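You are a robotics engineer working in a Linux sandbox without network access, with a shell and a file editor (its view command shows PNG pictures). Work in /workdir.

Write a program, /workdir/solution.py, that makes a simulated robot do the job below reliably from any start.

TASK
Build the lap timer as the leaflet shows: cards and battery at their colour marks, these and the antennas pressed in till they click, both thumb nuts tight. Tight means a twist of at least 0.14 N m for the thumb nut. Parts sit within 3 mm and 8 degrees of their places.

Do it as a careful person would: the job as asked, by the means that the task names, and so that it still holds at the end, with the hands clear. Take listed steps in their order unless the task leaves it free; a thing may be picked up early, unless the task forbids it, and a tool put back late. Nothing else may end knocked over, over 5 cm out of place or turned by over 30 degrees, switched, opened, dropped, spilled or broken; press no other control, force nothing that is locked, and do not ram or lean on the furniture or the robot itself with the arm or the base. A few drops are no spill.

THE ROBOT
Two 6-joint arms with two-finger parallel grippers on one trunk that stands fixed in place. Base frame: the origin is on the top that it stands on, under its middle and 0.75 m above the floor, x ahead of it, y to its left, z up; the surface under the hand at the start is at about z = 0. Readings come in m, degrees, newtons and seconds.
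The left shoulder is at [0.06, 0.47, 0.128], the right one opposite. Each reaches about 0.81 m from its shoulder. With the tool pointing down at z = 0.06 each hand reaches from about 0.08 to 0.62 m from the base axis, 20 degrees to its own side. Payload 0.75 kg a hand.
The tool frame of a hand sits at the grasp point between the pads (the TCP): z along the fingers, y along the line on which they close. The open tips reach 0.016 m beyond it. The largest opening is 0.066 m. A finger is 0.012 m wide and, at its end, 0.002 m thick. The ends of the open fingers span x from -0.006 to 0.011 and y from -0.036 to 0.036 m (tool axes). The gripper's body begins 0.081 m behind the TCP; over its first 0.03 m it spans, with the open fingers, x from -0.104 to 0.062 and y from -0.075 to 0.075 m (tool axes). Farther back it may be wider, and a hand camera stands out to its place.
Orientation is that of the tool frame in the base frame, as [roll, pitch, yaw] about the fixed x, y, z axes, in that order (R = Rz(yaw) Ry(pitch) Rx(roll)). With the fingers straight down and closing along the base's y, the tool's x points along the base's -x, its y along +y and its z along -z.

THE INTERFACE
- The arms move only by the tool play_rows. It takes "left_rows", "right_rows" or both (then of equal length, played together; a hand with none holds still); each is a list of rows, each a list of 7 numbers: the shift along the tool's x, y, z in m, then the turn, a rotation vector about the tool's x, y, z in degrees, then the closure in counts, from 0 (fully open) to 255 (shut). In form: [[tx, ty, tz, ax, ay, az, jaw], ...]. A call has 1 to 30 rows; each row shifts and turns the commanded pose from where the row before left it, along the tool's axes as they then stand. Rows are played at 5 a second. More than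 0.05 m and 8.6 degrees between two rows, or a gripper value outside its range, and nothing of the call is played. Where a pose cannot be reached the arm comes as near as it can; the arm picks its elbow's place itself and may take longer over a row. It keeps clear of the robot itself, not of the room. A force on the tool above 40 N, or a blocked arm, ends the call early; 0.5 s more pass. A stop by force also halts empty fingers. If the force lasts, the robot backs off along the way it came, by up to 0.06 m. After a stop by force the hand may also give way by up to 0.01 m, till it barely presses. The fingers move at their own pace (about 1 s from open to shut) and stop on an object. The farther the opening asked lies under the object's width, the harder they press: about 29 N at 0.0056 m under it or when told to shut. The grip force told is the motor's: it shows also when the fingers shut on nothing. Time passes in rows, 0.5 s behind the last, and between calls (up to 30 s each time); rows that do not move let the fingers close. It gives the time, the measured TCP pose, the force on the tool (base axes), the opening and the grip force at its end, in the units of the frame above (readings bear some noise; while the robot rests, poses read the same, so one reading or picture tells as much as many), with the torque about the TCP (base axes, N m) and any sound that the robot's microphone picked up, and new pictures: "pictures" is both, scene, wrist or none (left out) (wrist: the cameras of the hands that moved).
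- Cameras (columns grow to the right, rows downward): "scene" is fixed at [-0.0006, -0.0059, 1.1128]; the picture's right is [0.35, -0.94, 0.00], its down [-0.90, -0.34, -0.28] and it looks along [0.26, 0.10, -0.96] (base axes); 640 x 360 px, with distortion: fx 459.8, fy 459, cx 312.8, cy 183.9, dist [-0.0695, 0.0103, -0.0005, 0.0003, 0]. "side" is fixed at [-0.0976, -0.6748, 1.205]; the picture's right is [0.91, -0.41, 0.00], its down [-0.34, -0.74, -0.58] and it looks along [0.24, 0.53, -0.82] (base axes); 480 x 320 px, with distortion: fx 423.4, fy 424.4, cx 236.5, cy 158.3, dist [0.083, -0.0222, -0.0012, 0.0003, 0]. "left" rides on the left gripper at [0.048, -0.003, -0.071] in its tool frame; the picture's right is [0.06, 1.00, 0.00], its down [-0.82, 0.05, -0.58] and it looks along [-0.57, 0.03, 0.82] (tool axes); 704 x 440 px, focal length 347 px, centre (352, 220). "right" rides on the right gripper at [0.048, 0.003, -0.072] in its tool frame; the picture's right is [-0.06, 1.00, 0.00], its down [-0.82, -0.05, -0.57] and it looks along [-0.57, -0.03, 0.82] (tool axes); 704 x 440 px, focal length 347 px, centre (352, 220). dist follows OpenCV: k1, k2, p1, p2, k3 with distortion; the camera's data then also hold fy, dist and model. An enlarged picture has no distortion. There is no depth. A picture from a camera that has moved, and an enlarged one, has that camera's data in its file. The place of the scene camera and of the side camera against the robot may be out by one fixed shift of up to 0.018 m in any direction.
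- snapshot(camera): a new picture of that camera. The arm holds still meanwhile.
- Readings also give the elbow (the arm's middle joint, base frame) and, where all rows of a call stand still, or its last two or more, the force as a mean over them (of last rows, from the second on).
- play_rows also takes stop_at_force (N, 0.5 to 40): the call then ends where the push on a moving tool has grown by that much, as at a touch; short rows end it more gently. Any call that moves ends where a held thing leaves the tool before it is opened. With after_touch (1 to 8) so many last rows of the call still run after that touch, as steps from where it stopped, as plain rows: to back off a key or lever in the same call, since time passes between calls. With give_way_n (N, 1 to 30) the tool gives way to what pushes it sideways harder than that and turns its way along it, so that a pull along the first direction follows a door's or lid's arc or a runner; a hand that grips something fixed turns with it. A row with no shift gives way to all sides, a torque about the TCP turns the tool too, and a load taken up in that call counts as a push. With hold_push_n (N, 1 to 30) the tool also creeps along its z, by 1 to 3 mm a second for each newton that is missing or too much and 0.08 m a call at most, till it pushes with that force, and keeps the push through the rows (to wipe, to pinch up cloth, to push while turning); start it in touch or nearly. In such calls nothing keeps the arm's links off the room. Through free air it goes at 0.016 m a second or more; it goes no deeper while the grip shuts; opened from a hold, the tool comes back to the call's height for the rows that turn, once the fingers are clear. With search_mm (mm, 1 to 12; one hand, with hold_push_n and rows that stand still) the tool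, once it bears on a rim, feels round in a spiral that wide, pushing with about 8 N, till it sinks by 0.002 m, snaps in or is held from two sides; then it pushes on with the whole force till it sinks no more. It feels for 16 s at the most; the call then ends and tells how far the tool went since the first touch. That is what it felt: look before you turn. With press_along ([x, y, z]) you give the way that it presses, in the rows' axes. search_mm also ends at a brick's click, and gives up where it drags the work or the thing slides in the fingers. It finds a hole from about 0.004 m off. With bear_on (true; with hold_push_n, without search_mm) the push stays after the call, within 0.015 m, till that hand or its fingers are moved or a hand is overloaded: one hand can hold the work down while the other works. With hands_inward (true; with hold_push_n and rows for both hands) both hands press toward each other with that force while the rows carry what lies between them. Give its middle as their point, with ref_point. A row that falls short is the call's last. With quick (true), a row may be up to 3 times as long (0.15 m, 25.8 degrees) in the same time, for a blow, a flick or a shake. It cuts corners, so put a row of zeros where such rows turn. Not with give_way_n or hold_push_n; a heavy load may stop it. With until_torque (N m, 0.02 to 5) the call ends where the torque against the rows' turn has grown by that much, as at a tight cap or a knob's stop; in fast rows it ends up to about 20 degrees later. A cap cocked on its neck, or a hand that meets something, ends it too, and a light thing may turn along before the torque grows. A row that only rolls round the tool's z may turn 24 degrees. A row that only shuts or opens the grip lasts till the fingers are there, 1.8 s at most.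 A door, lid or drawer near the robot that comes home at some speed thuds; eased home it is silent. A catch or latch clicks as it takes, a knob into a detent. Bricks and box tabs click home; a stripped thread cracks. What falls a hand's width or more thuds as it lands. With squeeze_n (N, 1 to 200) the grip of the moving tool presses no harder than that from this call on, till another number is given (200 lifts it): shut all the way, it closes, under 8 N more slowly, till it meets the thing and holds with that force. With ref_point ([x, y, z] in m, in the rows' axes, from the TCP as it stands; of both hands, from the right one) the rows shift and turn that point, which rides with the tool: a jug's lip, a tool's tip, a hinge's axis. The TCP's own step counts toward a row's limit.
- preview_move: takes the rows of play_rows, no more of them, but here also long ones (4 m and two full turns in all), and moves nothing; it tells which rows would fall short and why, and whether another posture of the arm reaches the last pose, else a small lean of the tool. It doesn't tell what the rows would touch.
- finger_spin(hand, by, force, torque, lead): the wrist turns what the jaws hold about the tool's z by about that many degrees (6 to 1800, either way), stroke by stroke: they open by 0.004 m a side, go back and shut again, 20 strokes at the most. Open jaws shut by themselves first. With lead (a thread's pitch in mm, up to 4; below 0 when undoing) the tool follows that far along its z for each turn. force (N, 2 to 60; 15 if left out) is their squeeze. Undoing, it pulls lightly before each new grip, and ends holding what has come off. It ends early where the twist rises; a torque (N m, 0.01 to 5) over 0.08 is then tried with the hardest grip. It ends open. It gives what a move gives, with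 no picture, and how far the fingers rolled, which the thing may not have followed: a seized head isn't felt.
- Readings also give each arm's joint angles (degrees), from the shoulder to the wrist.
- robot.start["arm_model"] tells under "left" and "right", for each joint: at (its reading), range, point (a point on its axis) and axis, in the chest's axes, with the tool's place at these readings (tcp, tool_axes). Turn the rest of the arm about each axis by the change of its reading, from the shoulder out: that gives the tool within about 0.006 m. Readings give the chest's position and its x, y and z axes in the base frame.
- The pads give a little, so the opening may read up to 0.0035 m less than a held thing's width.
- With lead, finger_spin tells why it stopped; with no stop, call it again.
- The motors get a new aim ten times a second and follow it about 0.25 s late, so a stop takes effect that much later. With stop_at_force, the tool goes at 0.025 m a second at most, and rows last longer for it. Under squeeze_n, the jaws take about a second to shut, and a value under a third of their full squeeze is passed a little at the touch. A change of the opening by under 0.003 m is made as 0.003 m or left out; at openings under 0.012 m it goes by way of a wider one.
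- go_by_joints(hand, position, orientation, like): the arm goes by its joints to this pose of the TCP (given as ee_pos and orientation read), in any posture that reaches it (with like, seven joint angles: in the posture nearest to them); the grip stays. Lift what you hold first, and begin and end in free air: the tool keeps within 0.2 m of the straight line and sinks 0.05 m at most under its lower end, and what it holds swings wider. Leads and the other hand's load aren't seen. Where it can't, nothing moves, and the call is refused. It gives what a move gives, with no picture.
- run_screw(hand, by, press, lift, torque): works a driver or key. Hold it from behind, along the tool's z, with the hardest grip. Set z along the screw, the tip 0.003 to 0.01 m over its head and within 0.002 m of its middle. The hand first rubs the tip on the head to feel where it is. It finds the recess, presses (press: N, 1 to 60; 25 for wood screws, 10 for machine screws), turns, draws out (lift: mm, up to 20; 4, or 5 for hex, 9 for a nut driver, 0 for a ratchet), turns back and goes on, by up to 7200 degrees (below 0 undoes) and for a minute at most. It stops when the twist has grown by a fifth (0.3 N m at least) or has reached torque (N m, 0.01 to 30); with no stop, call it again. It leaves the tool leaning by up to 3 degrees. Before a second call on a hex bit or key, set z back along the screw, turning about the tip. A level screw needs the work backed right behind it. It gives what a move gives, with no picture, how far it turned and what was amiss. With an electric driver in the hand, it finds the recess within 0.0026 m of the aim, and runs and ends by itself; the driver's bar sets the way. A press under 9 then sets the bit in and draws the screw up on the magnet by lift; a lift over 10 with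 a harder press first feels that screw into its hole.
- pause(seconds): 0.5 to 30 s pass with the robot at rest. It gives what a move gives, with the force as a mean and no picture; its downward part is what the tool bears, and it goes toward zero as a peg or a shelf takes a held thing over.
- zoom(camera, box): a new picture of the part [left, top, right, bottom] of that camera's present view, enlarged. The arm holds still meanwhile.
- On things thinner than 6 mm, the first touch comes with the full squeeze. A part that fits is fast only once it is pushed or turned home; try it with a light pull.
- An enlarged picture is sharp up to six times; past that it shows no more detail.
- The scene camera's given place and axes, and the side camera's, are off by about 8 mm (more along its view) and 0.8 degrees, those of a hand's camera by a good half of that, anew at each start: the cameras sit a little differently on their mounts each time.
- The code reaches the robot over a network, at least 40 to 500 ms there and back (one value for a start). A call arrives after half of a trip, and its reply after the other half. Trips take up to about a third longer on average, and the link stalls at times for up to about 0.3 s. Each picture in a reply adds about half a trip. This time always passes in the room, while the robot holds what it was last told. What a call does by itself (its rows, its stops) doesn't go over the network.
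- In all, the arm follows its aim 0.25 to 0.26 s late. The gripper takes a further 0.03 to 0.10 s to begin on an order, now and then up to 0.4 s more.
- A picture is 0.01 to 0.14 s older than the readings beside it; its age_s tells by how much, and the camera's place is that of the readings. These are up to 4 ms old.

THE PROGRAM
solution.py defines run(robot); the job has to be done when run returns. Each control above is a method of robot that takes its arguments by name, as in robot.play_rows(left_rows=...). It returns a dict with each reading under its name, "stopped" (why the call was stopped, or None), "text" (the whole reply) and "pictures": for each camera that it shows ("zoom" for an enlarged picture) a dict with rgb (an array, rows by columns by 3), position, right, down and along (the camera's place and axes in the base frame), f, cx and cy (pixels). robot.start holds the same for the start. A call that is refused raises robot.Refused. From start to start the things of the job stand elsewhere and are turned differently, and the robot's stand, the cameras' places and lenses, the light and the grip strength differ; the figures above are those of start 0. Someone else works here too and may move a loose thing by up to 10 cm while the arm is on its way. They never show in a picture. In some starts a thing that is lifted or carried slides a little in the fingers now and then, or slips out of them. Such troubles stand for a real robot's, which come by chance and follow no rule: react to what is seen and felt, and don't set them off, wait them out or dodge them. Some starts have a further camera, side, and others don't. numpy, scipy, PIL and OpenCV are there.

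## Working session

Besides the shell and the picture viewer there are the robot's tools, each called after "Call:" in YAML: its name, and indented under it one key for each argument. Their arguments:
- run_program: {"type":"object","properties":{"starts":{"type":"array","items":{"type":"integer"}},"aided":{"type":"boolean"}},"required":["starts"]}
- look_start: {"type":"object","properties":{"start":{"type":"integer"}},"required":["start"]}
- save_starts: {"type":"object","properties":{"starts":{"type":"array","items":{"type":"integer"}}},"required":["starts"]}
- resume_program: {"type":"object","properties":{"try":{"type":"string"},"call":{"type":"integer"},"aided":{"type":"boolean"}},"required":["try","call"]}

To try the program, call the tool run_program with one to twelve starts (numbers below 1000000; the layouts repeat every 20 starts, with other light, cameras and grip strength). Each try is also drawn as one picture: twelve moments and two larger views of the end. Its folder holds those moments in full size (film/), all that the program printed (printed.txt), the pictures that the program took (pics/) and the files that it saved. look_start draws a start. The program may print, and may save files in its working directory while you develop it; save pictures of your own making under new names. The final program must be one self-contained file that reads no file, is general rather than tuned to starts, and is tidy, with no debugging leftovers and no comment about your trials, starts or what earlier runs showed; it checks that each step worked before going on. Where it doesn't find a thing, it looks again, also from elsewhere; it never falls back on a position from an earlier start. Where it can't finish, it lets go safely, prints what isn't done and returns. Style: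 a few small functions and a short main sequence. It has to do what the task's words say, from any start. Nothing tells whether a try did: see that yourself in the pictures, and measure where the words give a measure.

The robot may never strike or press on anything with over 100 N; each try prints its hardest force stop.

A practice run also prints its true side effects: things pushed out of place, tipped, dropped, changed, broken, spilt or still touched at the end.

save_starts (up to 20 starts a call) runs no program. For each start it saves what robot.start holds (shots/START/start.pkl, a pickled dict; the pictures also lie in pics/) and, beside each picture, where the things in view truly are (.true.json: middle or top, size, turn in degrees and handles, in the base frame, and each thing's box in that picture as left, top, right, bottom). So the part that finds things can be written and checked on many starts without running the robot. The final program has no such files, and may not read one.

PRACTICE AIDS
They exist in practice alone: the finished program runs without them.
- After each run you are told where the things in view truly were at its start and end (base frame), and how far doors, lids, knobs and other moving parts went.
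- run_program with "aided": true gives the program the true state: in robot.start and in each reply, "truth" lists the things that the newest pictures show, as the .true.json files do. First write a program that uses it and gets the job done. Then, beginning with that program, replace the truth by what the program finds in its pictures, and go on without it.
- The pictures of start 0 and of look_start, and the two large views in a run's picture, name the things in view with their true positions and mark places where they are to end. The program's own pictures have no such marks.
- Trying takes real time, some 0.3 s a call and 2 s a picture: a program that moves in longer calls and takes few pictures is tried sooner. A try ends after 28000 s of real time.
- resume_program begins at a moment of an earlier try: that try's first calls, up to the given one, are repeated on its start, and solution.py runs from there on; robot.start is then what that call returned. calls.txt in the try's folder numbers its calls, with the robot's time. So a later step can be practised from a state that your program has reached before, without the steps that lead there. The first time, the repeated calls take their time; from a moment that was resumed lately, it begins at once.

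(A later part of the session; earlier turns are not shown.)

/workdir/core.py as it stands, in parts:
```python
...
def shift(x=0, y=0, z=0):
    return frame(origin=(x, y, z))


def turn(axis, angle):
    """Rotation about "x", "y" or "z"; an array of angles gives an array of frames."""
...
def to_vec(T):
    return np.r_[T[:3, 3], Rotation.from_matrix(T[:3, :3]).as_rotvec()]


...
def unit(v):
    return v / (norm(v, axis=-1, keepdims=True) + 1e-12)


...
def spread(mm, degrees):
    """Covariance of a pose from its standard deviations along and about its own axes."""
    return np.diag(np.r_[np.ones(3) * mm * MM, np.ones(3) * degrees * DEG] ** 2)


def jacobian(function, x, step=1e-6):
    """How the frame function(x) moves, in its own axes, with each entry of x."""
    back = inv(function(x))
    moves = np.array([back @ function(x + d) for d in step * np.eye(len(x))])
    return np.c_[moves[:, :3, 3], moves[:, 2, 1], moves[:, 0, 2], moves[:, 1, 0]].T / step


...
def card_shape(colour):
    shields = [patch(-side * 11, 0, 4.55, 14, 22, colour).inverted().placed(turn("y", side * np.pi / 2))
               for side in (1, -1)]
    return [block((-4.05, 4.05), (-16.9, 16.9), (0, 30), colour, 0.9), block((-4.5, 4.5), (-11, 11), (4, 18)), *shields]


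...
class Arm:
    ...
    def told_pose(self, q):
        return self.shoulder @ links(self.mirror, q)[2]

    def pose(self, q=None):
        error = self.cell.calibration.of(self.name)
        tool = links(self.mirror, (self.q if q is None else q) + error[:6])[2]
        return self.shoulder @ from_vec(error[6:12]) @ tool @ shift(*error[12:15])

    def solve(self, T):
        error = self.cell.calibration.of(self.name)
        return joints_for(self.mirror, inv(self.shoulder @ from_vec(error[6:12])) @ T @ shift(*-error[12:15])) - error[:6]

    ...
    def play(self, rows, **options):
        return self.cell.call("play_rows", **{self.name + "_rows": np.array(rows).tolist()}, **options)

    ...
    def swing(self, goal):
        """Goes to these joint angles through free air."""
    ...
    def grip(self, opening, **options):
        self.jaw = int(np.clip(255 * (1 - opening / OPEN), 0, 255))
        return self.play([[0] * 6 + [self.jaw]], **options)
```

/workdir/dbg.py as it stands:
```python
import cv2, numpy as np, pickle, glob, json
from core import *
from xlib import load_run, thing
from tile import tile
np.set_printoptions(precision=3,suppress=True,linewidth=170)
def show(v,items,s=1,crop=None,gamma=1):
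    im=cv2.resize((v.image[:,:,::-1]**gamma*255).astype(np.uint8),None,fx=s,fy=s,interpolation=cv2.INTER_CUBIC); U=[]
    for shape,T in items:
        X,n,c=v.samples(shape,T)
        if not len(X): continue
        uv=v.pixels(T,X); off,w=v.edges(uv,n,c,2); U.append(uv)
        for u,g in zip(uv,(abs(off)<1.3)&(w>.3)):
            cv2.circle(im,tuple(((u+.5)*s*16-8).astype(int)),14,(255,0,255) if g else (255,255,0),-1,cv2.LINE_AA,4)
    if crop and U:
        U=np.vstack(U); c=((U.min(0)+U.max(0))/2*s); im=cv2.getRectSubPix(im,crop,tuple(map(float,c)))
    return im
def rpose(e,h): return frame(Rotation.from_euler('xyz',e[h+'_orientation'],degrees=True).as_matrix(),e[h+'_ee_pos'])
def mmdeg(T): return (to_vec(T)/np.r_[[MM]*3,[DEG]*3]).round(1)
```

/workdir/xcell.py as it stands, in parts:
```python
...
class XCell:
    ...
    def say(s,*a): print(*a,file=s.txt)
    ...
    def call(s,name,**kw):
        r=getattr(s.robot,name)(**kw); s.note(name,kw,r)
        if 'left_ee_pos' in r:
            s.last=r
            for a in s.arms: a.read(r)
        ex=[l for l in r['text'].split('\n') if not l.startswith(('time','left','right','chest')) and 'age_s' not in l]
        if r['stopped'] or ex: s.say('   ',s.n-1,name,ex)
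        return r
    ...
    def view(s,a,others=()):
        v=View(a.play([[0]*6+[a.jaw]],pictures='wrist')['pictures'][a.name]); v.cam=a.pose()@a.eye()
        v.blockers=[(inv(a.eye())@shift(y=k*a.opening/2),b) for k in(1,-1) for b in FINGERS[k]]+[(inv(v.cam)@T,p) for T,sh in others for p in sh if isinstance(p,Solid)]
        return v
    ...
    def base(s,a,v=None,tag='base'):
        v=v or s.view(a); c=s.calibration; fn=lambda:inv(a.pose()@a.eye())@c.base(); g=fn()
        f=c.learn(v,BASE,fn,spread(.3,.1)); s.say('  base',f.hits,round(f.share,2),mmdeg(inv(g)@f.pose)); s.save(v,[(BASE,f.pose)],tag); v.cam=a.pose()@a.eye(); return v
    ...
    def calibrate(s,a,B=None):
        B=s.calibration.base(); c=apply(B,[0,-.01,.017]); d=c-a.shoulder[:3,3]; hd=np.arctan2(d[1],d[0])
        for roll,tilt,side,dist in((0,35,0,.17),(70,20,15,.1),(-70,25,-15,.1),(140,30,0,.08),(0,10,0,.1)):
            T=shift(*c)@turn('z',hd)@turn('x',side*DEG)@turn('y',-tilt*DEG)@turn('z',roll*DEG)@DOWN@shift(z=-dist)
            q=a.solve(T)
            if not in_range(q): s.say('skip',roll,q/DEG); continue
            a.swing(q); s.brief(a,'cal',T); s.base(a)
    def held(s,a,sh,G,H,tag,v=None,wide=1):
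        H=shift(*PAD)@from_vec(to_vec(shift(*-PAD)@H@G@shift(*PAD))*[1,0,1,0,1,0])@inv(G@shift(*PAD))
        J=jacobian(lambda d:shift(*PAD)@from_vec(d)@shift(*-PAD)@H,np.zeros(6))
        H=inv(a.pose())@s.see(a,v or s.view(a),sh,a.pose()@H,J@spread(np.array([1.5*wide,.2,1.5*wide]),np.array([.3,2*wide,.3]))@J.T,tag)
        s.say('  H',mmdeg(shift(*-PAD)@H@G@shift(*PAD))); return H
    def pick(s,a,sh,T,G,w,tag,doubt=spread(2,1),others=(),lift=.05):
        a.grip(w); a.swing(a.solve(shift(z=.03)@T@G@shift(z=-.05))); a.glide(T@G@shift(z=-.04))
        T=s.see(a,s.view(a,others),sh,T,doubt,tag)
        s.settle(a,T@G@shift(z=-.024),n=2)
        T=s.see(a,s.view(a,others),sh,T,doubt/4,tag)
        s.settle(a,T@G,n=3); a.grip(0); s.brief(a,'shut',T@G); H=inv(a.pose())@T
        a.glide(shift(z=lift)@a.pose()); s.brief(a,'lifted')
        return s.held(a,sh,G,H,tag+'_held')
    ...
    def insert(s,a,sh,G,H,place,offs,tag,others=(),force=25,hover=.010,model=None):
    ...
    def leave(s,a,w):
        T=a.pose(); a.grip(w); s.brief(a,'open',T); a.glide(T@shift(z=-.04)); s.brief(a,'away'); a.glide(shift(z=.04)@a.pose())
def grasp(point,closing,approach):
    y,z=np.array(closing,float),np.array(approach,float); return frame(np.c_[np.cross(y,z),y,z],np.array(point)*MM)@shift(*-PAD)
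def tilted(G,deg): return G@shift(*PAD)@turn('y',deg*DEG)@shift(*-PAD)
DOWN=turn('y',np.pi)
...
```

View /workdir/v/a.png

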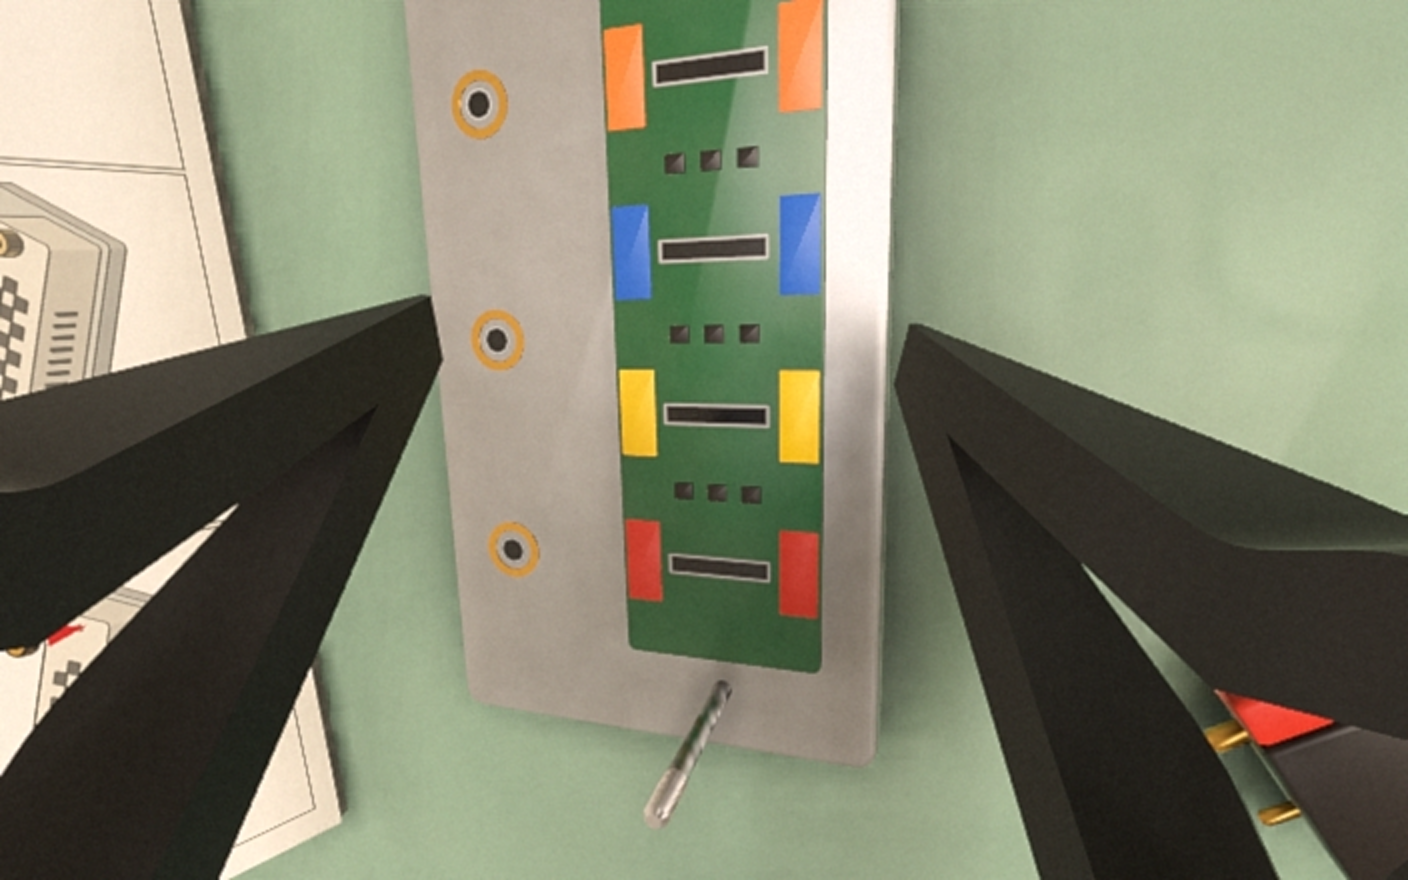

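```bash
cd /workdir
cat >> xcell.py <<'EOF'
def gbj(c,a,aim):
    a.aim=aim; T=a.told_pose(aim)
    return c.call("go_by_joints", hand=a.name, position=T[:3, 3].tolist(),orientation=Rotation.from_matrix(T[:3, :3]).as_euler("xyz", degrees=True).tolist(),like=np.insert(aim / DEG, 2, 0).tolist())
def downway(a):
    return unit(to_vec(inv(a.told_pose(a.q))@a.told_pose(a.solve(shift(z=-.002)@a.pose())))[:3])
def push(a,n,rows=8,**kw): return a.play([[0]*6+[a.jaw]]*rows,hold_push_n=n,press_along=downway(a).tolist(),**kw)
def relax(c,a): return gbj(c,a,a.q+np.array([0,-.3,-.1,0,0,0])*DEG)
class Site:
    """pecking over one hole"""
    def __init__(s,c,a,sh,G,H,place,rim,tag,others=()):
        s.__dict__.update(locals()); s.lag=None
        a.swing(a.solve(shift(z=.07)@s.seat()@inv(H))); a.swing(a.solve(shift(z=rim+.018)@s.seat()@inv(H))); s.look()
    def seat(s): return s.c.calibration.base()@s.place
    def look(s):
        c,a=s.c,s.a; k=c.calibration; k.doubt[48:,48:]+=np.diag([1*MM,1*MM,.5*DEG])**2
        v=c.view(a,[(a.pose()@s.H,s.sh),*s.others]); c.base(a,v); v.blockers=v.blockers[:4]; s.H=c.held(a,s.sh,s.G,s.H,s.tag+'_held',v)
    def where(s):
        P=inv(s.c.calibration.base())@s.a.pose()@s.H; return (P[:3,3]-s.place[:3,3])/MM
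    def peck(s,off,z,h=.012):
        c,a=s.c,s.a; T=c.calibration.base()@shift(off[0]*MM,off[1]*MM,z)@s.place@inv(s.H); goal=a.solve(T); up=a.solve(shift(z=h)@T)-goal
        if s.lag is None: s.lag=np.where(-up>0,a.lag[1],a.lag[0])*(abs(up)>.1*DEG); s.lag[0]=.35*DEG; s.lag[1]=-.7*DEG
        aim=goal+s.lag
        if a.pose()[2,3]<T[2,3]+h/2: gbj(c,a,a.q+up*1.3+np.array([0,-.3,-.1,0,0,0])*DEG)
        for q in(aim+up+np.array([-1.2,0,0,0,0,0])*DEG,aim+up,aim): gbj(c,a,q)
        J=jacobian(lambda d:shift(*a.pose(goal+np.r_[d,0,0,0])[:3,3]),np.zeros(3))[:3]; e=(T-a.pose())[:3,3]
        free=z>s.rim+.002
        s.lag=s.lag+np.r_[np.linalg.solve(J,e*([.8,.8,.8] if free else [.5,.5,0])),0,0,0]
    def scan(s,offs,n=4,every=7):
        c,a=s.c,s.a
        for i in range(3): s.peck(offs[0],s.rim+.005); c.say('air',s.where().round(1))
        for i,off in enumerate(offs):
            s.peck(off,s.rim-.0005); p=s.where(); r=push(a,n); c.say('SCAN',s.tag,off,p.round(1),'->',s.where().round(1),'Fz',r[a.name+'_contact_force'][2],r.get('heard',''))
            if 'snap' in r.get('heard',''): return True
            if i%every==every-1: gbj(c,a,a.solve(shift(z=.018)@a.pose())); s.look()
    def finish(s,off=(0,0),ns=(4,8,12,16,20,24,28)):
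        c,a=s.c,s.a
        for i in range(2): s.peck(off,s.rim+.005); c.say('air',s.where().round(1))
        s.peck(off,s.rim-.0005); c.say('touch',s.where().round(1))
        for n in ns:
            r=push(a,n); c.say('PUSH',s.tag,n,s.where().round(1),'F',r[a.name+'_contact_force'],r.get('heard',''))
            if 'snap' in r.get('heard',''): break
        relax(c,a); c.say('relaxed',s.where().round(1),c.last[a.name+'_contact_force'])
        s.look(); c.say('looked',s.where().round(1))
EOF
cat > solution.py <<'EOF'
import sys; sys.path.insert(0,'/workdir')
from xcell import *
def run(robot):
    k=int(os.getcwd().split('start')[-1])
    c=XCell(robot); a=c.left; b=c.right
    b.swing(b.solve(shift(.2,-.3,.2)@DOWN)); c.calibrate(a)
    a.swing(a.solve(shift(.25,.3,.2)@DOWN))
    if k>=40: c.calibrate(b); b.swing(b.solve(shift(.2,-.3,.2)@DOWN))
    X=[(x,0) for x in(3,-3,2.4,-2.4,1.8,-1.8,1.2,-1.2,.6,-.6)]; Y=[(0,y) for x,y0 in X for y in[x]]
    if k in(0,20):
        P={'yellow':(.238,.379),'orange':(.251,.344),'red':(.265,.308),'blue':(.279,.273)}
        F=grasp((0,0,19),(-1,0,0),(0,0,-1)); E=grasp((0,0,19),(0,-1,0),(0,0,-1))
        for col,G,w,offs in((('blue',F,.03,X),('red',F,.03,Y),('orange',tilted(F,-35),.03,[]),('yellow',F,.03,[])) if k==0 else (('blue',E,.05,[]),('red',E,.05,X),('orange',tilted(E,25),.05,[]),('yellow',tilted(E,25),.05,[]))):
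            T=shift(*P[col],.014)@turn('z',-69*DEG); sh=card_shape(col)
            H=c.pick(a,sh,T,G,w,col)
            s=Site(c,a,sh,G,H,shift(CARD_SLOTS[col]*MM,-18*MM,BOARD_TOP*MM),.005,col)
            if offs and s.scan(offs): relax(c,a)
            else: s.finish((1.5,0) if col=='yellow' else (0,0))
            c.leave(a,w)
    if k==40:
        for p,x,t,z,offs in(((.342,-.206),81,0,56,X),((.340,-.253),27,0,56,[]),((.337,-.301),-27,-35,56,[]),((.334,-.349),-81,-35,56,[])):
            T=shift(*p,.014)@turn('z',50*DEG); G=tilted(grasp((0,0,z),(0,1,0),(0,0,-1)),t)
            H=c.pick(b,ANTENNA,T,G,.04,'ant',doubt=spread(4,np.array([1.5,1.5,.01])))
            s=Site(c,b,ANTENNA,G,H,shift(x*MM,.038,.0165)@turn('z',145*DEG),.007,'ant')
            if offs and s.scan(offs): relax(c,b)
            else: s.finish()
            c.leave(b,.04)
    if k==60:
        T=shift(.461,.395,0)@turn('z',-65*DEG); G=grasp((0,0,27),(0,1,0),(0,0,-1))
        H=c.pick(a,COVER,T,G,.066,'cover',lift=.09)
        a.swing(a.solve(shift(.3,.2,.08)@turn('z',-90*DEG)@inv(H)))
        s=Site(c,a,COVER,G,H,shift(0,-.018,.016),.0105,'cover'); s.scan(X[2:]+Y[2:],n=2); s.finish(ns=(2,4,6)); c.leave(a,.066)
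        a.swing(a.solve(shift(.25,.3,.2)@DOWN))
        T=shift(.124,-.289,0)@turn('z',60*DEG); G=grasp((0,0,10.5),(0,1,0),(0,0,-1))@shift(PAD[0])
        H=c.pick(b,NUT,T,G,.04,'nut',doubt=spread(np.array([3,3,1]),np.array([.5,.5,.01])),lift=.1)
        s=Site(c,b,NUT,G,H,shift(.112,-.018,.055)@turn('z',150*DEG),.0075,'nut',others=[(c.calibration.base()@shift(0,-.018,.016),COVER)])
        s.scan(X,n=2); s.finish(ns=(2,4))
        tr=lambda r:[(t['centre'],t['yaw'],t['tilt']) for t in r.get('truth',[]) if 'base' in t['name'] or 'nut' in t['name'] and t['centre'][2]>.03]
        for i in range(10):
            b.grip(.032); q=b.aim.copy(); q[5]=-140*DEG; gbj(c,b,q); c.say('back',s.where().round(1),b.q/DEG); b.grip(0)
            r=b.play([[0,0,0,0,0,20,255]]*14,until_torque=.2,hold_push_n=2,pictures='wrist'); c.say('TURN',r['time'],s.where().round(1),b.q/DEG,r['right_torque'],r['right_contact_force'],r.get('heard'),tr(r))
            relax(c,b)
        c.leave(b,.04)
EOF
```

```text
(no output)
```

Call:
run_program:
  starts: [0,20,40,60]
  aided: true

```text
start 0: the program ran to its end; ended at 321 s after 276 calls; force stops 0; side effects: none; picture: runs/012_start0/film.png
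truly, at the start (base frame, m): timer base middle [0.346, 0.02, 0.031], turned -90.0 degrees; timer cover middle [0.461, 0.395, 0.02], turned 115.0 degrees; receiver card middle [0.265, 0.308, 0.025], turned -159.0 degrees; receiver card middle [0.238, 0.379, 0.025], turned -159.0 degrees; receiver card middle [0.279, 0.273, 0.026], turned -159.0 degrees; receiver card middle [0.251, 0.344, 0.025], turned -159.0 degrees; timer battery middle [0.203, 0.129, 0.011], turned -56.0 degrees; thumb nut middle [0.401, -0.19, 0.007], turned 154.0 degrees; thumb nut middle [0.124, -0.289, 0.007], turned 78.0 degrees; antenna middle [0.342, -0.206, 0.043], turned 177.0 degrees; antenna middle [0.34, -0.253, 0.043], turned 177.0 degrees; antenna middle [0.337, -0.301, 0.043], turned 177.0 degrees; antenna middle [0.334, -0.349, 0.043], turned 177.0 degrees; antenna holder middle [0.338, -0.277, 0.007], turned -93.0 degrees; card holder middle [0.269, 0.306, 0.007], turned -69.0 degrees; leaflet middle [0.577, 0.006, 0.133], turned -86.0 degrees
truly, at the end (base frame, m): timer base middle [0.346, 0.02, 0.031], turned -90.0 degrees; timer cover middle [0.461, 0.395, 0.02], turned 115.0 degrees; receiver card middle [0.328, 0.1, 0.03], turned 180.0 degrees; receiver card middle [0.328, 0.064, 0.03], turned 180.0 degrees; receiver card middle [0.328, 0.028, 0.03], turned -180.0 degrees; receiver card middle [0.321, -0.008, 0.034], turned -179.0 degrees; timer battery middle [0.203, 0.129, 0.011], turned -56.0 degrees; thumb nut middle [0.401, -0.19, 0.007], turned 154.0 degrees; thumb nut middle [0.124, -0.289, 0.007], turned 78.0 degrees; antenna middle [0.342, -0.206, 0.043], turned 177.0 degrees; antenna middle [0.34, -0.253, 0.043], turned 177.0 degrees; antenna middle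 [0.337, -0.301, 0.043], turned 177.0 degrees; antenna middle [0.334, -0.349, 0.043], turned 177.0 degrees; antenna holder middle [0.338, -0.277, 0.007], turned -93.0 degrees; leaflet middle [0.577, 0.006, 0.133], turned -86.0 degrees; card holder middle [0.264, 0.308, 0.007], turned -69.0 degrees

start 20: the program ran to its end; ended at 263 s after 212 calls; force stops 0; side effects: none; picture: runs/012_start20/film.png
truly, at the start (base frame, m): timer base middle [0.346, 0.02, 0.031], turned -90.0 degrees; timer cover middle [0.461, 0.395, 0.02], turned 115.0 degrees; receiver card middle [0.265, 0.308, 0.025], turned -159.0 degrees; receiver card middle [0.238, 0.379, 0.025], turned -159.0 degrees; receiver card middle [0.279, 0.273, 0.026], turned -159.0 degrees; receiver card middle [0.251, 0.344, 0.025], turned -159.0 degrees; timer battery middle [0.203, 0.129, 0.011], turned -56.0 degrees; thumb nut middle [0.401, -0.19, 0.007], turned 154.0 degrees; thumb nut middle [0.124, -0.289, 0.007], turned 78.0 degrees; antenna middle [0.342, -0.206, 0.043], turned 177.0 degrees; antenna middle [0.34, -0.253, 0.043], turned 177.0 degrees; antenna middle [0.337, -0.301, 0.043], turned 177.0 degrees; antenna middle [0.334, -0.349, 0.043], turned 177.0 degrees; card holder middle [0.269, 0.306, 0.007], turned -69.0 degrees; antenna holder middle [0.338, -0.277, 0.007], turned -93.0 degrees; leaflet middle [0.577, 0.006, 0.133], turned -86.0 degrees
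truly, at the end (base frame, m): timer base middle [0.346, 0.02, 0.031], turned -90.0 degrees; timer cover middle [0.461, 0.395, 0.02], turned 115.0 degrees; receiver card middle [0.327, 0.101, 0.029], turned 180.0 degrees; receiver card middle [0.233, 0.381, 0.025], turned -159.0 degrees; receiver card middle [0.327, 0.028, 0.029], turned -180.0 degrees; receiver card middle [0.327, -0.008, 0.029], turned -180.0 degrees; timer battery middle [0.203, 0.129, 0.011], turned -56.0 degrees; thumb nut middle [0.401, -0.19, 0.007], turned 154.0 degrees; thumb nut middle [0.124, -0.289, 0.007], turned 78.0 degrees; antenna middle [0.342, -0.206, 0.043], turned 177.0 degrees; antenna middle [0.34, -0.253, 0.043], turned 177.0 degrees; antenna middle [0.337, -0.301, 0.043], turned 177.0 degrees; antenna middle [0.334, -0.349, 0.043], turned 177.0 degrees; card holder middle [0.265, 0.308, 0.007], turned -69.0 degrees; antenna holder middle [0.338, -0.277, 0.007], turned -93.0 degrees; leaflet middle [0.577, 0.006, 0.133], turned -86.0 degrees

start 40: the program crashed; ended at 184 s after 131 calls; force stops 0; side effects: lt mast1 is still touched; picture: runs/012_start40/film.png
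truly, at the start (base frame, m): timer base middle [0.346, 0.02, 0.031], turned -90.0 degrees; timer cover middle [0.461, 0.395, 0.02], turned 115.0 degrees; receiver card middle [0.265, 0.308, 0.025], turned -159.0 degrees; receiver card middle [0.238, 0.379, 0.025], turned -159.0 degrees; receiver card middle [0.279, 0.273, 0.026], turned -159.0 degrees; receiver card middle [0.251, 0.344, 0.025], turned -159.0 degrees; timer battery middle [0.203, 0.129, 0.011], turned -56.0 degrees; thumb nut middle [0.401, -0.19, 0.007], turned 154.0 degrees; thumb nut middle [0.124, -0.289, 0.007], turned 78.0 degrees; antenna middle [0.342, -0.206, 0.043], turned 177.0 degrees; antenna middle [0.34, -0.253, 0.043], turned 177.0 degrees; antenna middle [0.337, -0.301, 0.043], turned 177.0 degrees; antenna middle [0.334, -0.349, 0.043], turned 177.0 degrees; antenna holder middle [0.338, -0.277, 0.007], turned -93.0 degrees; card holder middle [0.269, 0.306, 0.007], turned -69.0 degrees; leaflet middle [0.577, 0.006, 0.133], turned -86.0 degrees
truly, at the end (base frame, m): timer base middle [0.346, 0.02, 0.031], turned -90.0 degrees; timer cover middle [0.461, 0.395, 0.02], turned 115.0 degrees; receiver card middle [0.265, 0.308, 0.025], turned -159.0 degrees; receiver card middle [0.238, 0.379, 0.025], turned -159.0 degrees; receiver card middle [0.279, 0.273, 0.026], turned -159.0 degrees; receiver card middle [0.251, 0.344, 0.025], turned -159.0 degrees; timer battery middle [0.203, 0.129, 0.011], turned -56.0 degrees; thumb nut middle [0.401, -0.19, 0.007], turned 154.0 degrees; thumb nut middle [0.124, -0.289, 0.007], turned 78.0 degrees; antenna middle [0.372, -0.081, 0.023], turned 153.0 degrees; antenna middle [0.34, -0.254, 0.096], turned 178.0 degrees; antenna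 middle [0.335, -0.304, 0.043], turned 179.0 degrees; antenna middle [0.334, -0.352, 0.043], turned 179.0 degrees; antenna holder middle [0.336, -0.28, 0.007], turned -91.0 degrees; card holder middle [0.269, 0.306, 0.007], turned -69.0 degrees; leaflet middle [0.577, 0.006, 0.133], turned -86.0 degrees
  r = _umath_linalg.det(a, signature=signature)
Traceback (most recent call last):
  File "solution.py", line 24, in run
    s=Site(c,b,ANTENNA,G,H,shift(x*MM,.038,.0165)@turn('z',145*DEG),.007,'ant')
  File "/workdir/xcell.py", line 99, in __init__
    a.swing(a.solve(shift(z=.07)@s.seat()@inv(H))); a.swing(a.solve(shift(z=rim+.018)@s.seat()@inv(H))); s.look()
    ~~~~~~~^^^^^^^^^^^^^^^^^^^^^^^^^^^^^^^^^^^^^^^
  File "/workdir/core.py", line 462, in swing
    orientation=Rotation.from_matrix(T[:3, :3]).as_euler("xyz", degrees=True).tolist(),
                ~~~~~~~~~~~~~~~~~~~~^^^^^^^^^^^
  File "scipy/spatial/transform/_rotation.pyx", line 1159, in scipy.spatial.transform._rotation.Rotation.from_matrix
numpy.linalg.LinAlgError: SVD did not converge

start 60: the program ran to its end; ended at 419 s after 298 calls; force stops 0; side effects: none; picture: runs/012_start60/film.png
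truly, at the start (base frame, m): timer base middle [0.346, 0.02, 0.031], turned -90.0 degrees; timer cover middle [0.461, 0.395, 0.02], turned 115.0 degrees; receiver card middle [0.265, 0.308, 0.025], turned -159.0 degrees; receiver card middle [0.238, 0.379, 0.025], turned -159.0 degrees; receiver card middle [0.279, 0.273, 0.026], turned -159.0 degrees; receiver card middle [0.251, 0.344, 0.025], turned -159.0 degrees; timer battery middle [0.203, 0.129, 0.011], turned -56.0 degrees; thumb nut middle [0.401, -0.19, 0.007], turned 154.0 degrees; thumb nut middle [0.124, -0.289, 0.007], turned 78.0 degrees; antenna middle [0.342, -0.206, 0.043], turned 177.0 degrees; antenna middle [0.34, -0.253, 0.043], turned 177.0 degrees; antenna middle [0.337, -0.301, 0.043], turned 177.0 degrees; antenna middle [0.334, -0.349, 0.043], turned 177.0 degrees; antenna holder middle [0.338, -0.277, 0.007], turned -93.0 degrees; leaflet middle [0.577, 0.006, 0.133], turned -86.0 degrees; card holder middle [0.269, 0.306, 0.007], turned -69.0 degrees
truly, at the end (base frame, m): timer base middle [0.355, 0.079, 0.031], turned -88.0 degrees; timer cover middle [0.337, 0.079, 0.035], turned 91.0 degrees; receiver card middle [0.265, 0.308, 0.025], turned -159.0 degrees; receiver card middle [0.238, 0.379, 0.025], turned -159.0 degrees; receiver card middle [0.279, 0.273, 0.026], turned -159.0 degrees; receiver card middle [0.251, 0.344, 0.025], turned -159.0 degrees; timer battery middle [0.203, 0.129, 0.011], turned -56.0 degrees; thumb nut middle [0.401, -0.19, 0.007], turned 154.0 degrees; thumb nut middle [0.339, -0.034, 0.063], turned -11.0 degrees; antenna middle [0.342, -0.206, 0.043], turned 177.0 degrees; antenna middle [0.34, -0.253, 0.043], turned 177.0 degrees; antenna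 middle [0.337, -0.301, 0.043], turned 177.0 degrees; antenna middle [0.334, -0.349, 0.043], turned 177.0 degrees; card holder middle [0.269, 0.306, 0.007], turned -69.0 degrees; antenna holder middle [0.338, -0.277, 0.007], turned -93.0 degrees; leaflet middle [0.577, 0.006, 0.133], turned -86.0 degrees
```

```bash
cd /workdir && for s in 0 20; do echo "== $s"; grep "SCAN\|PUSH\|touch\|relaxed\|looked\|  H \|open\|shut" runs/012_start$s/log.txt | grep -v play_rows | cut -c1-130; done
```

```text
== 0
22 t32.2 shut pos [283.8 272.3  45.9] err [ 1.3 -1.4  2.6] [-0.3 -0.4 -0.2] F [0.8, -1.6, -0.7] w 0.0076 28.9
  H [ 0.2  0.1  1.9  0.1 -1.7  0. ]
  H [ 0.3  0.1  2.4  0.  -2.8 -0. ]
SCAN blue (3, 0) [2.6 0.7 7.2] -> [2.6 0.7 7.2] Fz 6.2 
SCAN blue (-3, 0) [-4.4 -0.4  7.2] -> [-3.4  0.5  7.3] Fz 6.7 
SCAN blue (2.4, 0) [2.  0.6 7.1] -> [2.  0.6 7.1] Fz 6.6 
SCAN blue (-2.4, 0) [-2.9 -0.5  7. ] -> [-2.6 -0.4  7. ] Fz 7.0 
SCAN blue (1.8, 0) [ 2.6 -0.4  7.2] -> [ 2.8 -0.3  7.2] Fz 7.6 
SCAN blue (-1.8, 0) [-1.4  0.3  7.4] -> [-0.5  0.4  5.3] Fz 7.2 
SCAN blue (1.2, 0) [1.4 0.  6.7] -> [ 1.5 -0.1  6.7] Fz 7.5 
  H [ 0.6  0.   1.6 -0.  -3.   0. ]
SCAN blue (-1.2, 0) [-0.7  0.5  5.8] -> [-0.5  0.4  5.8] Fz 7.0 
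SCAN blue (0.6, 0) [-0.1  0.2  6.5] -> [-0.1  0.1  5.7] Fz 6.4 
SCAN blue (-0.6, 0) [-0.6 -0.7  5.7] -> [-0.5 -0.5  5.5] Fz 6.4 
touch [-0.5 -0.1  5.3]
PUSH blue 4 [-0.4 -0.1  5.3] F [2.3, -1.3, 7.2] 
PUSH blue 8 [-0.2 -0.1  3.8] F [1.9, -3.9, 9.7] 
PUSH blue 12 [-0.3 -0.1  3.4] F [1.7, -0.8, 13.7] 
PUSH blue 16 [0.2 0.  0.4] F [-0.9, 2.4, 18.5] snap
relaxed [0.1 0.  0.4] [1.0, 0.0, 7.3]
  H [ 0.7 -0.1  1.  -0.  -3.   0. ]
looked [ 0.3 -0.1  1. ]
108 t126.8 open pos [332.2  28.3  45.8] err [-0.4  0.5 -2.5] [0.2 0.1 0. ] F [0.9, -2.0, 2.1] w 0.0297 0.1
119 t139.9 shut pos [270.8 307.5  40.9] err [ 0.5  0.2 -1.7] [0.1 0.2 0.3] F [-0.4, -1.3, 4.0] w 0.0078 28.7
  H [ 1.4 -0.5 -3.3  0.  -0.3 -0. ]
  H [ 1.5 -0.  -2.5  0.  -2.9 -0. ]
SCAN red (0, 3) [0.2 3.  7.6] -> [0.2 2.9 7.7] Fz 6.0 
SCAN red (0, -3) [-3.4 -0.5  7.7] -> [-2.6 -0.5  7.7] Fz 6.7 
SCAN red (0, 2.4) [0.7 1.3 6.9] -> [0.6 1.2 6.9] Fz 6.5 
SCAN red (0, -2.4) [-0.3 -1.4  6.6] -> [-0.2 -1.4  6.6] Fz 6.4 
SCAN red (0, 1.8) [0.5 0.5 6.6] -> [0.4 0.6 5.9] Fz 5.4 
SCAN red (0, -1.8) [-1.1 -0.8  7.7] -> [ 0.1 -1.3  7.2] Fz 3.9 
SCAN red (0, 1.2) [ 0.5 -0.3  6.1] -> [ 0.5 -0.3  5.9] Fz 7.1 
  H [ 1.9  0.  -3.1 -0.  -2.6  0. ]
SCAN red (0, -1.2) [-0.1 -0.1  6.4] -> [-0.1 -0.   5.9] Fz 7.5 
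SCAN red (0, 0.6) [-0.1 -0.9  6.7] -> [-0.2 -0.7  6.4] Fz 4.8 
SCAN red (0, -0.6) [-0.1 -1.2  6.5] -> [-0.  -1.1  6.4] Fz 5.8 
touch [-0.1  0.6  7.4]
PUSH red 4 [-0.   0.5  7.4] F [2.1, -0.3, 6.7] 
PUSH red 8 [-0.   0.5  7.3] F [1.2, -0.9, 10.1] 
PUSH red 12 [0.1 0.5 7.2] F [-0.2, -0.1, 14.3] 
PUSH red 16 [ 0.2 -0.2  1.3] F [-2.1, 2.7, 15.9] snap
relaxed [ 0.1 -0.2  1.3] [0.3, -1.0, 7.5]
  H [ 2.2 -0.  -3.5 -0.  -2.5 -0. ]
looked [ 0.2 -0.7  1.7]
206 t235.2 open pos [333.2 100.   43.3] err [-0.4  0.6 -1.2] [0.1 0.1 0. ] F [-0.3, -0.6, 2.7] w 0.0297 0.0
217 t247.8 shut pos [249.3 343.3  41.5] err [ 0.2  0.2 -0.3] [-0.  -0.2 -0.2] F [0.4, -1.9, 4.1] w 0.0078 28.7
  H [-0.3 -0.3 -1.7  0.1  0.2 -0.1]
  H [ 0.2  0.  -1.6  0.1  1.3 -0.1]
touch [-0.1  0.   6.2]
PUSH orange 4 [0.2 0.4 5. ] F [-0.1, 0.4, 6.2] 
PUSH orange 8 [0.3 0.3 5. ] F [-2.5, 1.9, 10.3] 
PUSH orange 12 [0.5 0.3 4.8] F [-4.2, 4.2, 13.0] 
PUSH orange 16 [0.6 0.4 4.8] F [-6.1, 5.5, 18.0] 
PUSH orange 20 [0.8 0.3 4.7] F [-6.9, 8.8, 20.8] 
PUSH orange 24 [1.3 0.6 4.5] F [-9.1, 10.6, 26.5] 
PUSH orange 28 [1.6 1.1 3.7] F [-10.7, 14.7, 30.2] 
relaxed [0.8 1.3 3.4] [0.0, 0.4, 6.8]
  H [-0.4 -0.2 -2.4 -0.   1.9 -0.1]
looked [0.7 1.  4.4]
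242 t281.4 open pos [326.3  -8.6  45.7] err [-0.4  0.4 -3.2] [0.3 0.2 0.1] F [0.3, 3.1, 1.1] w 0.0297 0.1
253 t294.2 shut pos [239.4 382.2  43.5] err [ 0.7 -0.5  1.5] [-0.3 -0.3 -0.1] F [1.4, -0.4, 1.4] w 0.0078 29.1
  H [ 0.4 -0.2  0.2 -0.  -0.9  0.1]
  H [ 1.7 -0.  -0.5 -0.  -0.7 -0. ]
touch [ 0.4 -1.2  6.3]
PUSH yellow 4 [ 0.4 -1.1  5.8] F [-0.2, 2.2, 6.6] 
PUSH yellow 8 [ 0.4 -0.8  3.9] F [-0.7, 3.1, 9.7] 
PUSH yellow 12 [ 0.4 -0.8  1.2] F [-0.9, 2.3, 14.1] snap
relaxed [ 0.4 -0.9  1.2] [0.6, -0.8, 6.2]
  H [ 1.8 -0.  -0.8 -0.  -0.5  0. ]
looked [ 0.2 -1.1  1.4]
274 t318.7 open pos [332.4  63.7  45.6] err [-0.4  0.6 -1.5] [0.1 0.1 0. ] F [0.7, -1.2, 2.6] w 0.0297 0.1
== 20
20 t32.3 shut pos [279.1 277.1  41.9] err [ 0.5  0.6 -0.3] [ 0.3  0.1 -0.1] F [0.4, -1.6, 4.0] w 0.0327 33.0
  H [ 0.2  0.  -0.3 -0.   1.8 -0. ]
  H [ 0.3  0.1  0.1  0.   1.6 -0. ]
touch [-0.1 -0.3  5.3]
PUSH blue 4 [-0.2 -0.2  3.8] F [1.5, -0.8, 6.8] 
PUSH blue 8 [-0.1  0.1  2.1] F [0.6, -0.2, 10.6] 
PUSH blue 12 [-0.1  0.4 -1.6] F [0.8, 0.8, 15.0] snap
relaxed [-0.1  0.4 -1.6] [-1.6, 2.6, 4.5]
  H [0.1 0.  0.4 0.  2.1 0. ]
looked [-0.1  0.2 -1.9]
41 t57.5 open pos [328.2  31.5  43.2] err [-0.5  0.4 -1.9] [0.2 0.1 0. ] F [0.1, -2.0, 2.4] w 0.0508 0.0
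52 t71.0 shut pos [263.5 312.6  42.3] err [ 0.5 -1.1 -0.2] [-0.1  0.1 -0.3] F [-5.0, 4.1, 1.7] w 0.0327 33.4
  H [-1.2 -0.1  1.  -0.   1.2 -0. ]
  H [-1.3  0.1  1.3  0.   1.3 -0. ]
SCAN red (3, 0) [ 2.7 -0.4  5. ] -> [ 2.7 -0.4  5. ] Fz 6.5 
SCAN red (-3, 0) [-2.9 -0.1  5. ] -> [-2.9 -0.1  5. ] Fz 7.4 
SCAN red (2.4, 0) [ 0.4 -0.3  4.5] -> [0.6 0.3 3.2] Fz 6.0 
SCAN red (-2.4, 0) [-1.7  0.4  4.8] -> [-1.5  0.5  4.8] Fz 7.2 
SCAN red (1.8, 0) [ 1.8 -0.4  5. ] -> [ 1.8 -0.1  3.4] Fz 6.6 
SCAN red (-1.8, 0) [-2.3 -0.9  4.9] -> [-2.3 -0.9  4.9] Fz 7.4 
SCAN red (1.2, 0) [2.1 0.4 5.3] -> [1.8 0.  3.8] Fz 6.0 
  H [-1.2  0.   1.9  0.   0.2 -0. ]
SCAN red (-1.2, 0) [-2.2 -0.6  4.5] -> [-2.2 -0.6  4.5] Fz 8.3 
SCAN red (0.6, 0) [1.7 0.2 4.9] -> [1.6 0.5 3.1] Fz 6.9 
SCAN red (-0.6, 0) [-2.1  0.5  4.4] -> [-2.1  0.5  4.4] Fz 7.8 
touch [0.6 0.4 7.8]
PUSH red 4 [-0.2  0.2  2.8] F [0.1, 1.7, 6.7] 
PUSH red 8 [-0.1  0.3  2.3] F [0.2, 0.4, 7.8] 
PUSH red 12 [-0.1  0.2 -2.5] F [-0.1, 2.6, 15.5] snap
relaxed [-0.   0.1 -2.5] [0.5, -1.9, 6.5]
  H [-1.7 -0.   1.7  0.   1.2  0. ]
looked [-0.1  0.1 -2.2]
138 t167.4 open pos [327.9 102.3  45.3] err [-0.3  0.3 -0.7] [0.1 0.1 0. ] F [1.3, -1.1, 2.8] w 0.0508 0.0
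148 t179.8 shut pos [247.9 352.   38.2] err [ 0.2 -0.3 -0.3] [-0.1 -0.2 -0.5] F [0.6, -0.1, 2.7] w 0.0327 33.0
  H [-0.2 -0.3 -0.9  0.1  2.  -0.1]
  H [-0.3 -0.  -0.4 -0.   1.9  0. ]
touch [ 0.1 -0.   4.8]
PUSH orange 4 [0.1 0.4 3.8] F [-2.2, 4.4, 4.5] 
PUSH orange 8 [0.2 0.5 3.4] F [-2.3, 5.6, 8.5] 
PUSH orange 12 [0.3 0.4 3.3] F [-2.5, 6.5, 14.9] 
PUSH orange 16 [1.6 0.2 2.7] F [-2.4, 6.6, 17.8] 
PUSH orange 20 [ 2.1  0.3 -2.7] F [-3.3, 7.7, 20.3] snap
relaxed [ 2.1  0.3 -2.7] [1.1, -0.6, 7.2]
  H [ 0.5 -0.  -0.4  0.   0.6 -0. ]
looked [ 2.   0.3 -2.3]
171 t210.0 open pos [328.4  -3.3  41.3] err [-0.1  0.1 -0.1] [ 0. -0.  0.] F [-1.1, 2.1, -1.1] w 0.0508 0.1
184 t224.7 shut pos [227.2 393.2  56.3] err [-2.9  6.4 17.7] [-0.3 -1.  -0.4] F [4.1, 0.1, 0.1] w 0.0 23.7
  H [-5.6 -0.  17.  -0.  -1.7  0.1]
  H [-4.5 -0.  17.4 -0.  -1.4  0. ]
touch [ 2.5 -0.8  5. ]
PUSH yellow 4 [  2.1  -0.2 -19.7] F [1.2, -1.5, 4.1] 
PUSH yellow 8 [  6.9   0.6 -29.9] F [-0.7, 0.3, 14.2] 
PUSH yellow 12 [  6.9   0.6 -29.9] F [-0.6, 2.4, 14.7] 
PUSH yellow 16 [  7.    0.6 -29.8] F [-1.0, 2.0, 16.1] 
PUSH yellow 20 [  7.3   0.7 -29.8] F [-3.3, 6.5, 20.9] 
PUSH yellow 24 [  7.4   0.7 -29.8] F [-5.1, 9.4, 25.5] 
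PUSH yellow 28 [  7.6   0.7 -29.7] F [-5.7, 12.6, 29.2] 
relaxed [  7.7   0.7 -29.7] [1.3, -0.4, 7.2]
  H [-5.1 -0.  17.3 -0.  -1.6  0. ]
looked [  7.    0.8 -29.8]
210 t260.8 open pos [328.6  67.4  32.9] err [-0.1 -1.1  1.3] [-0.3 -0.1  0.2] F [2.0, -1.4, 0.8] w 0.0502 0.1
```

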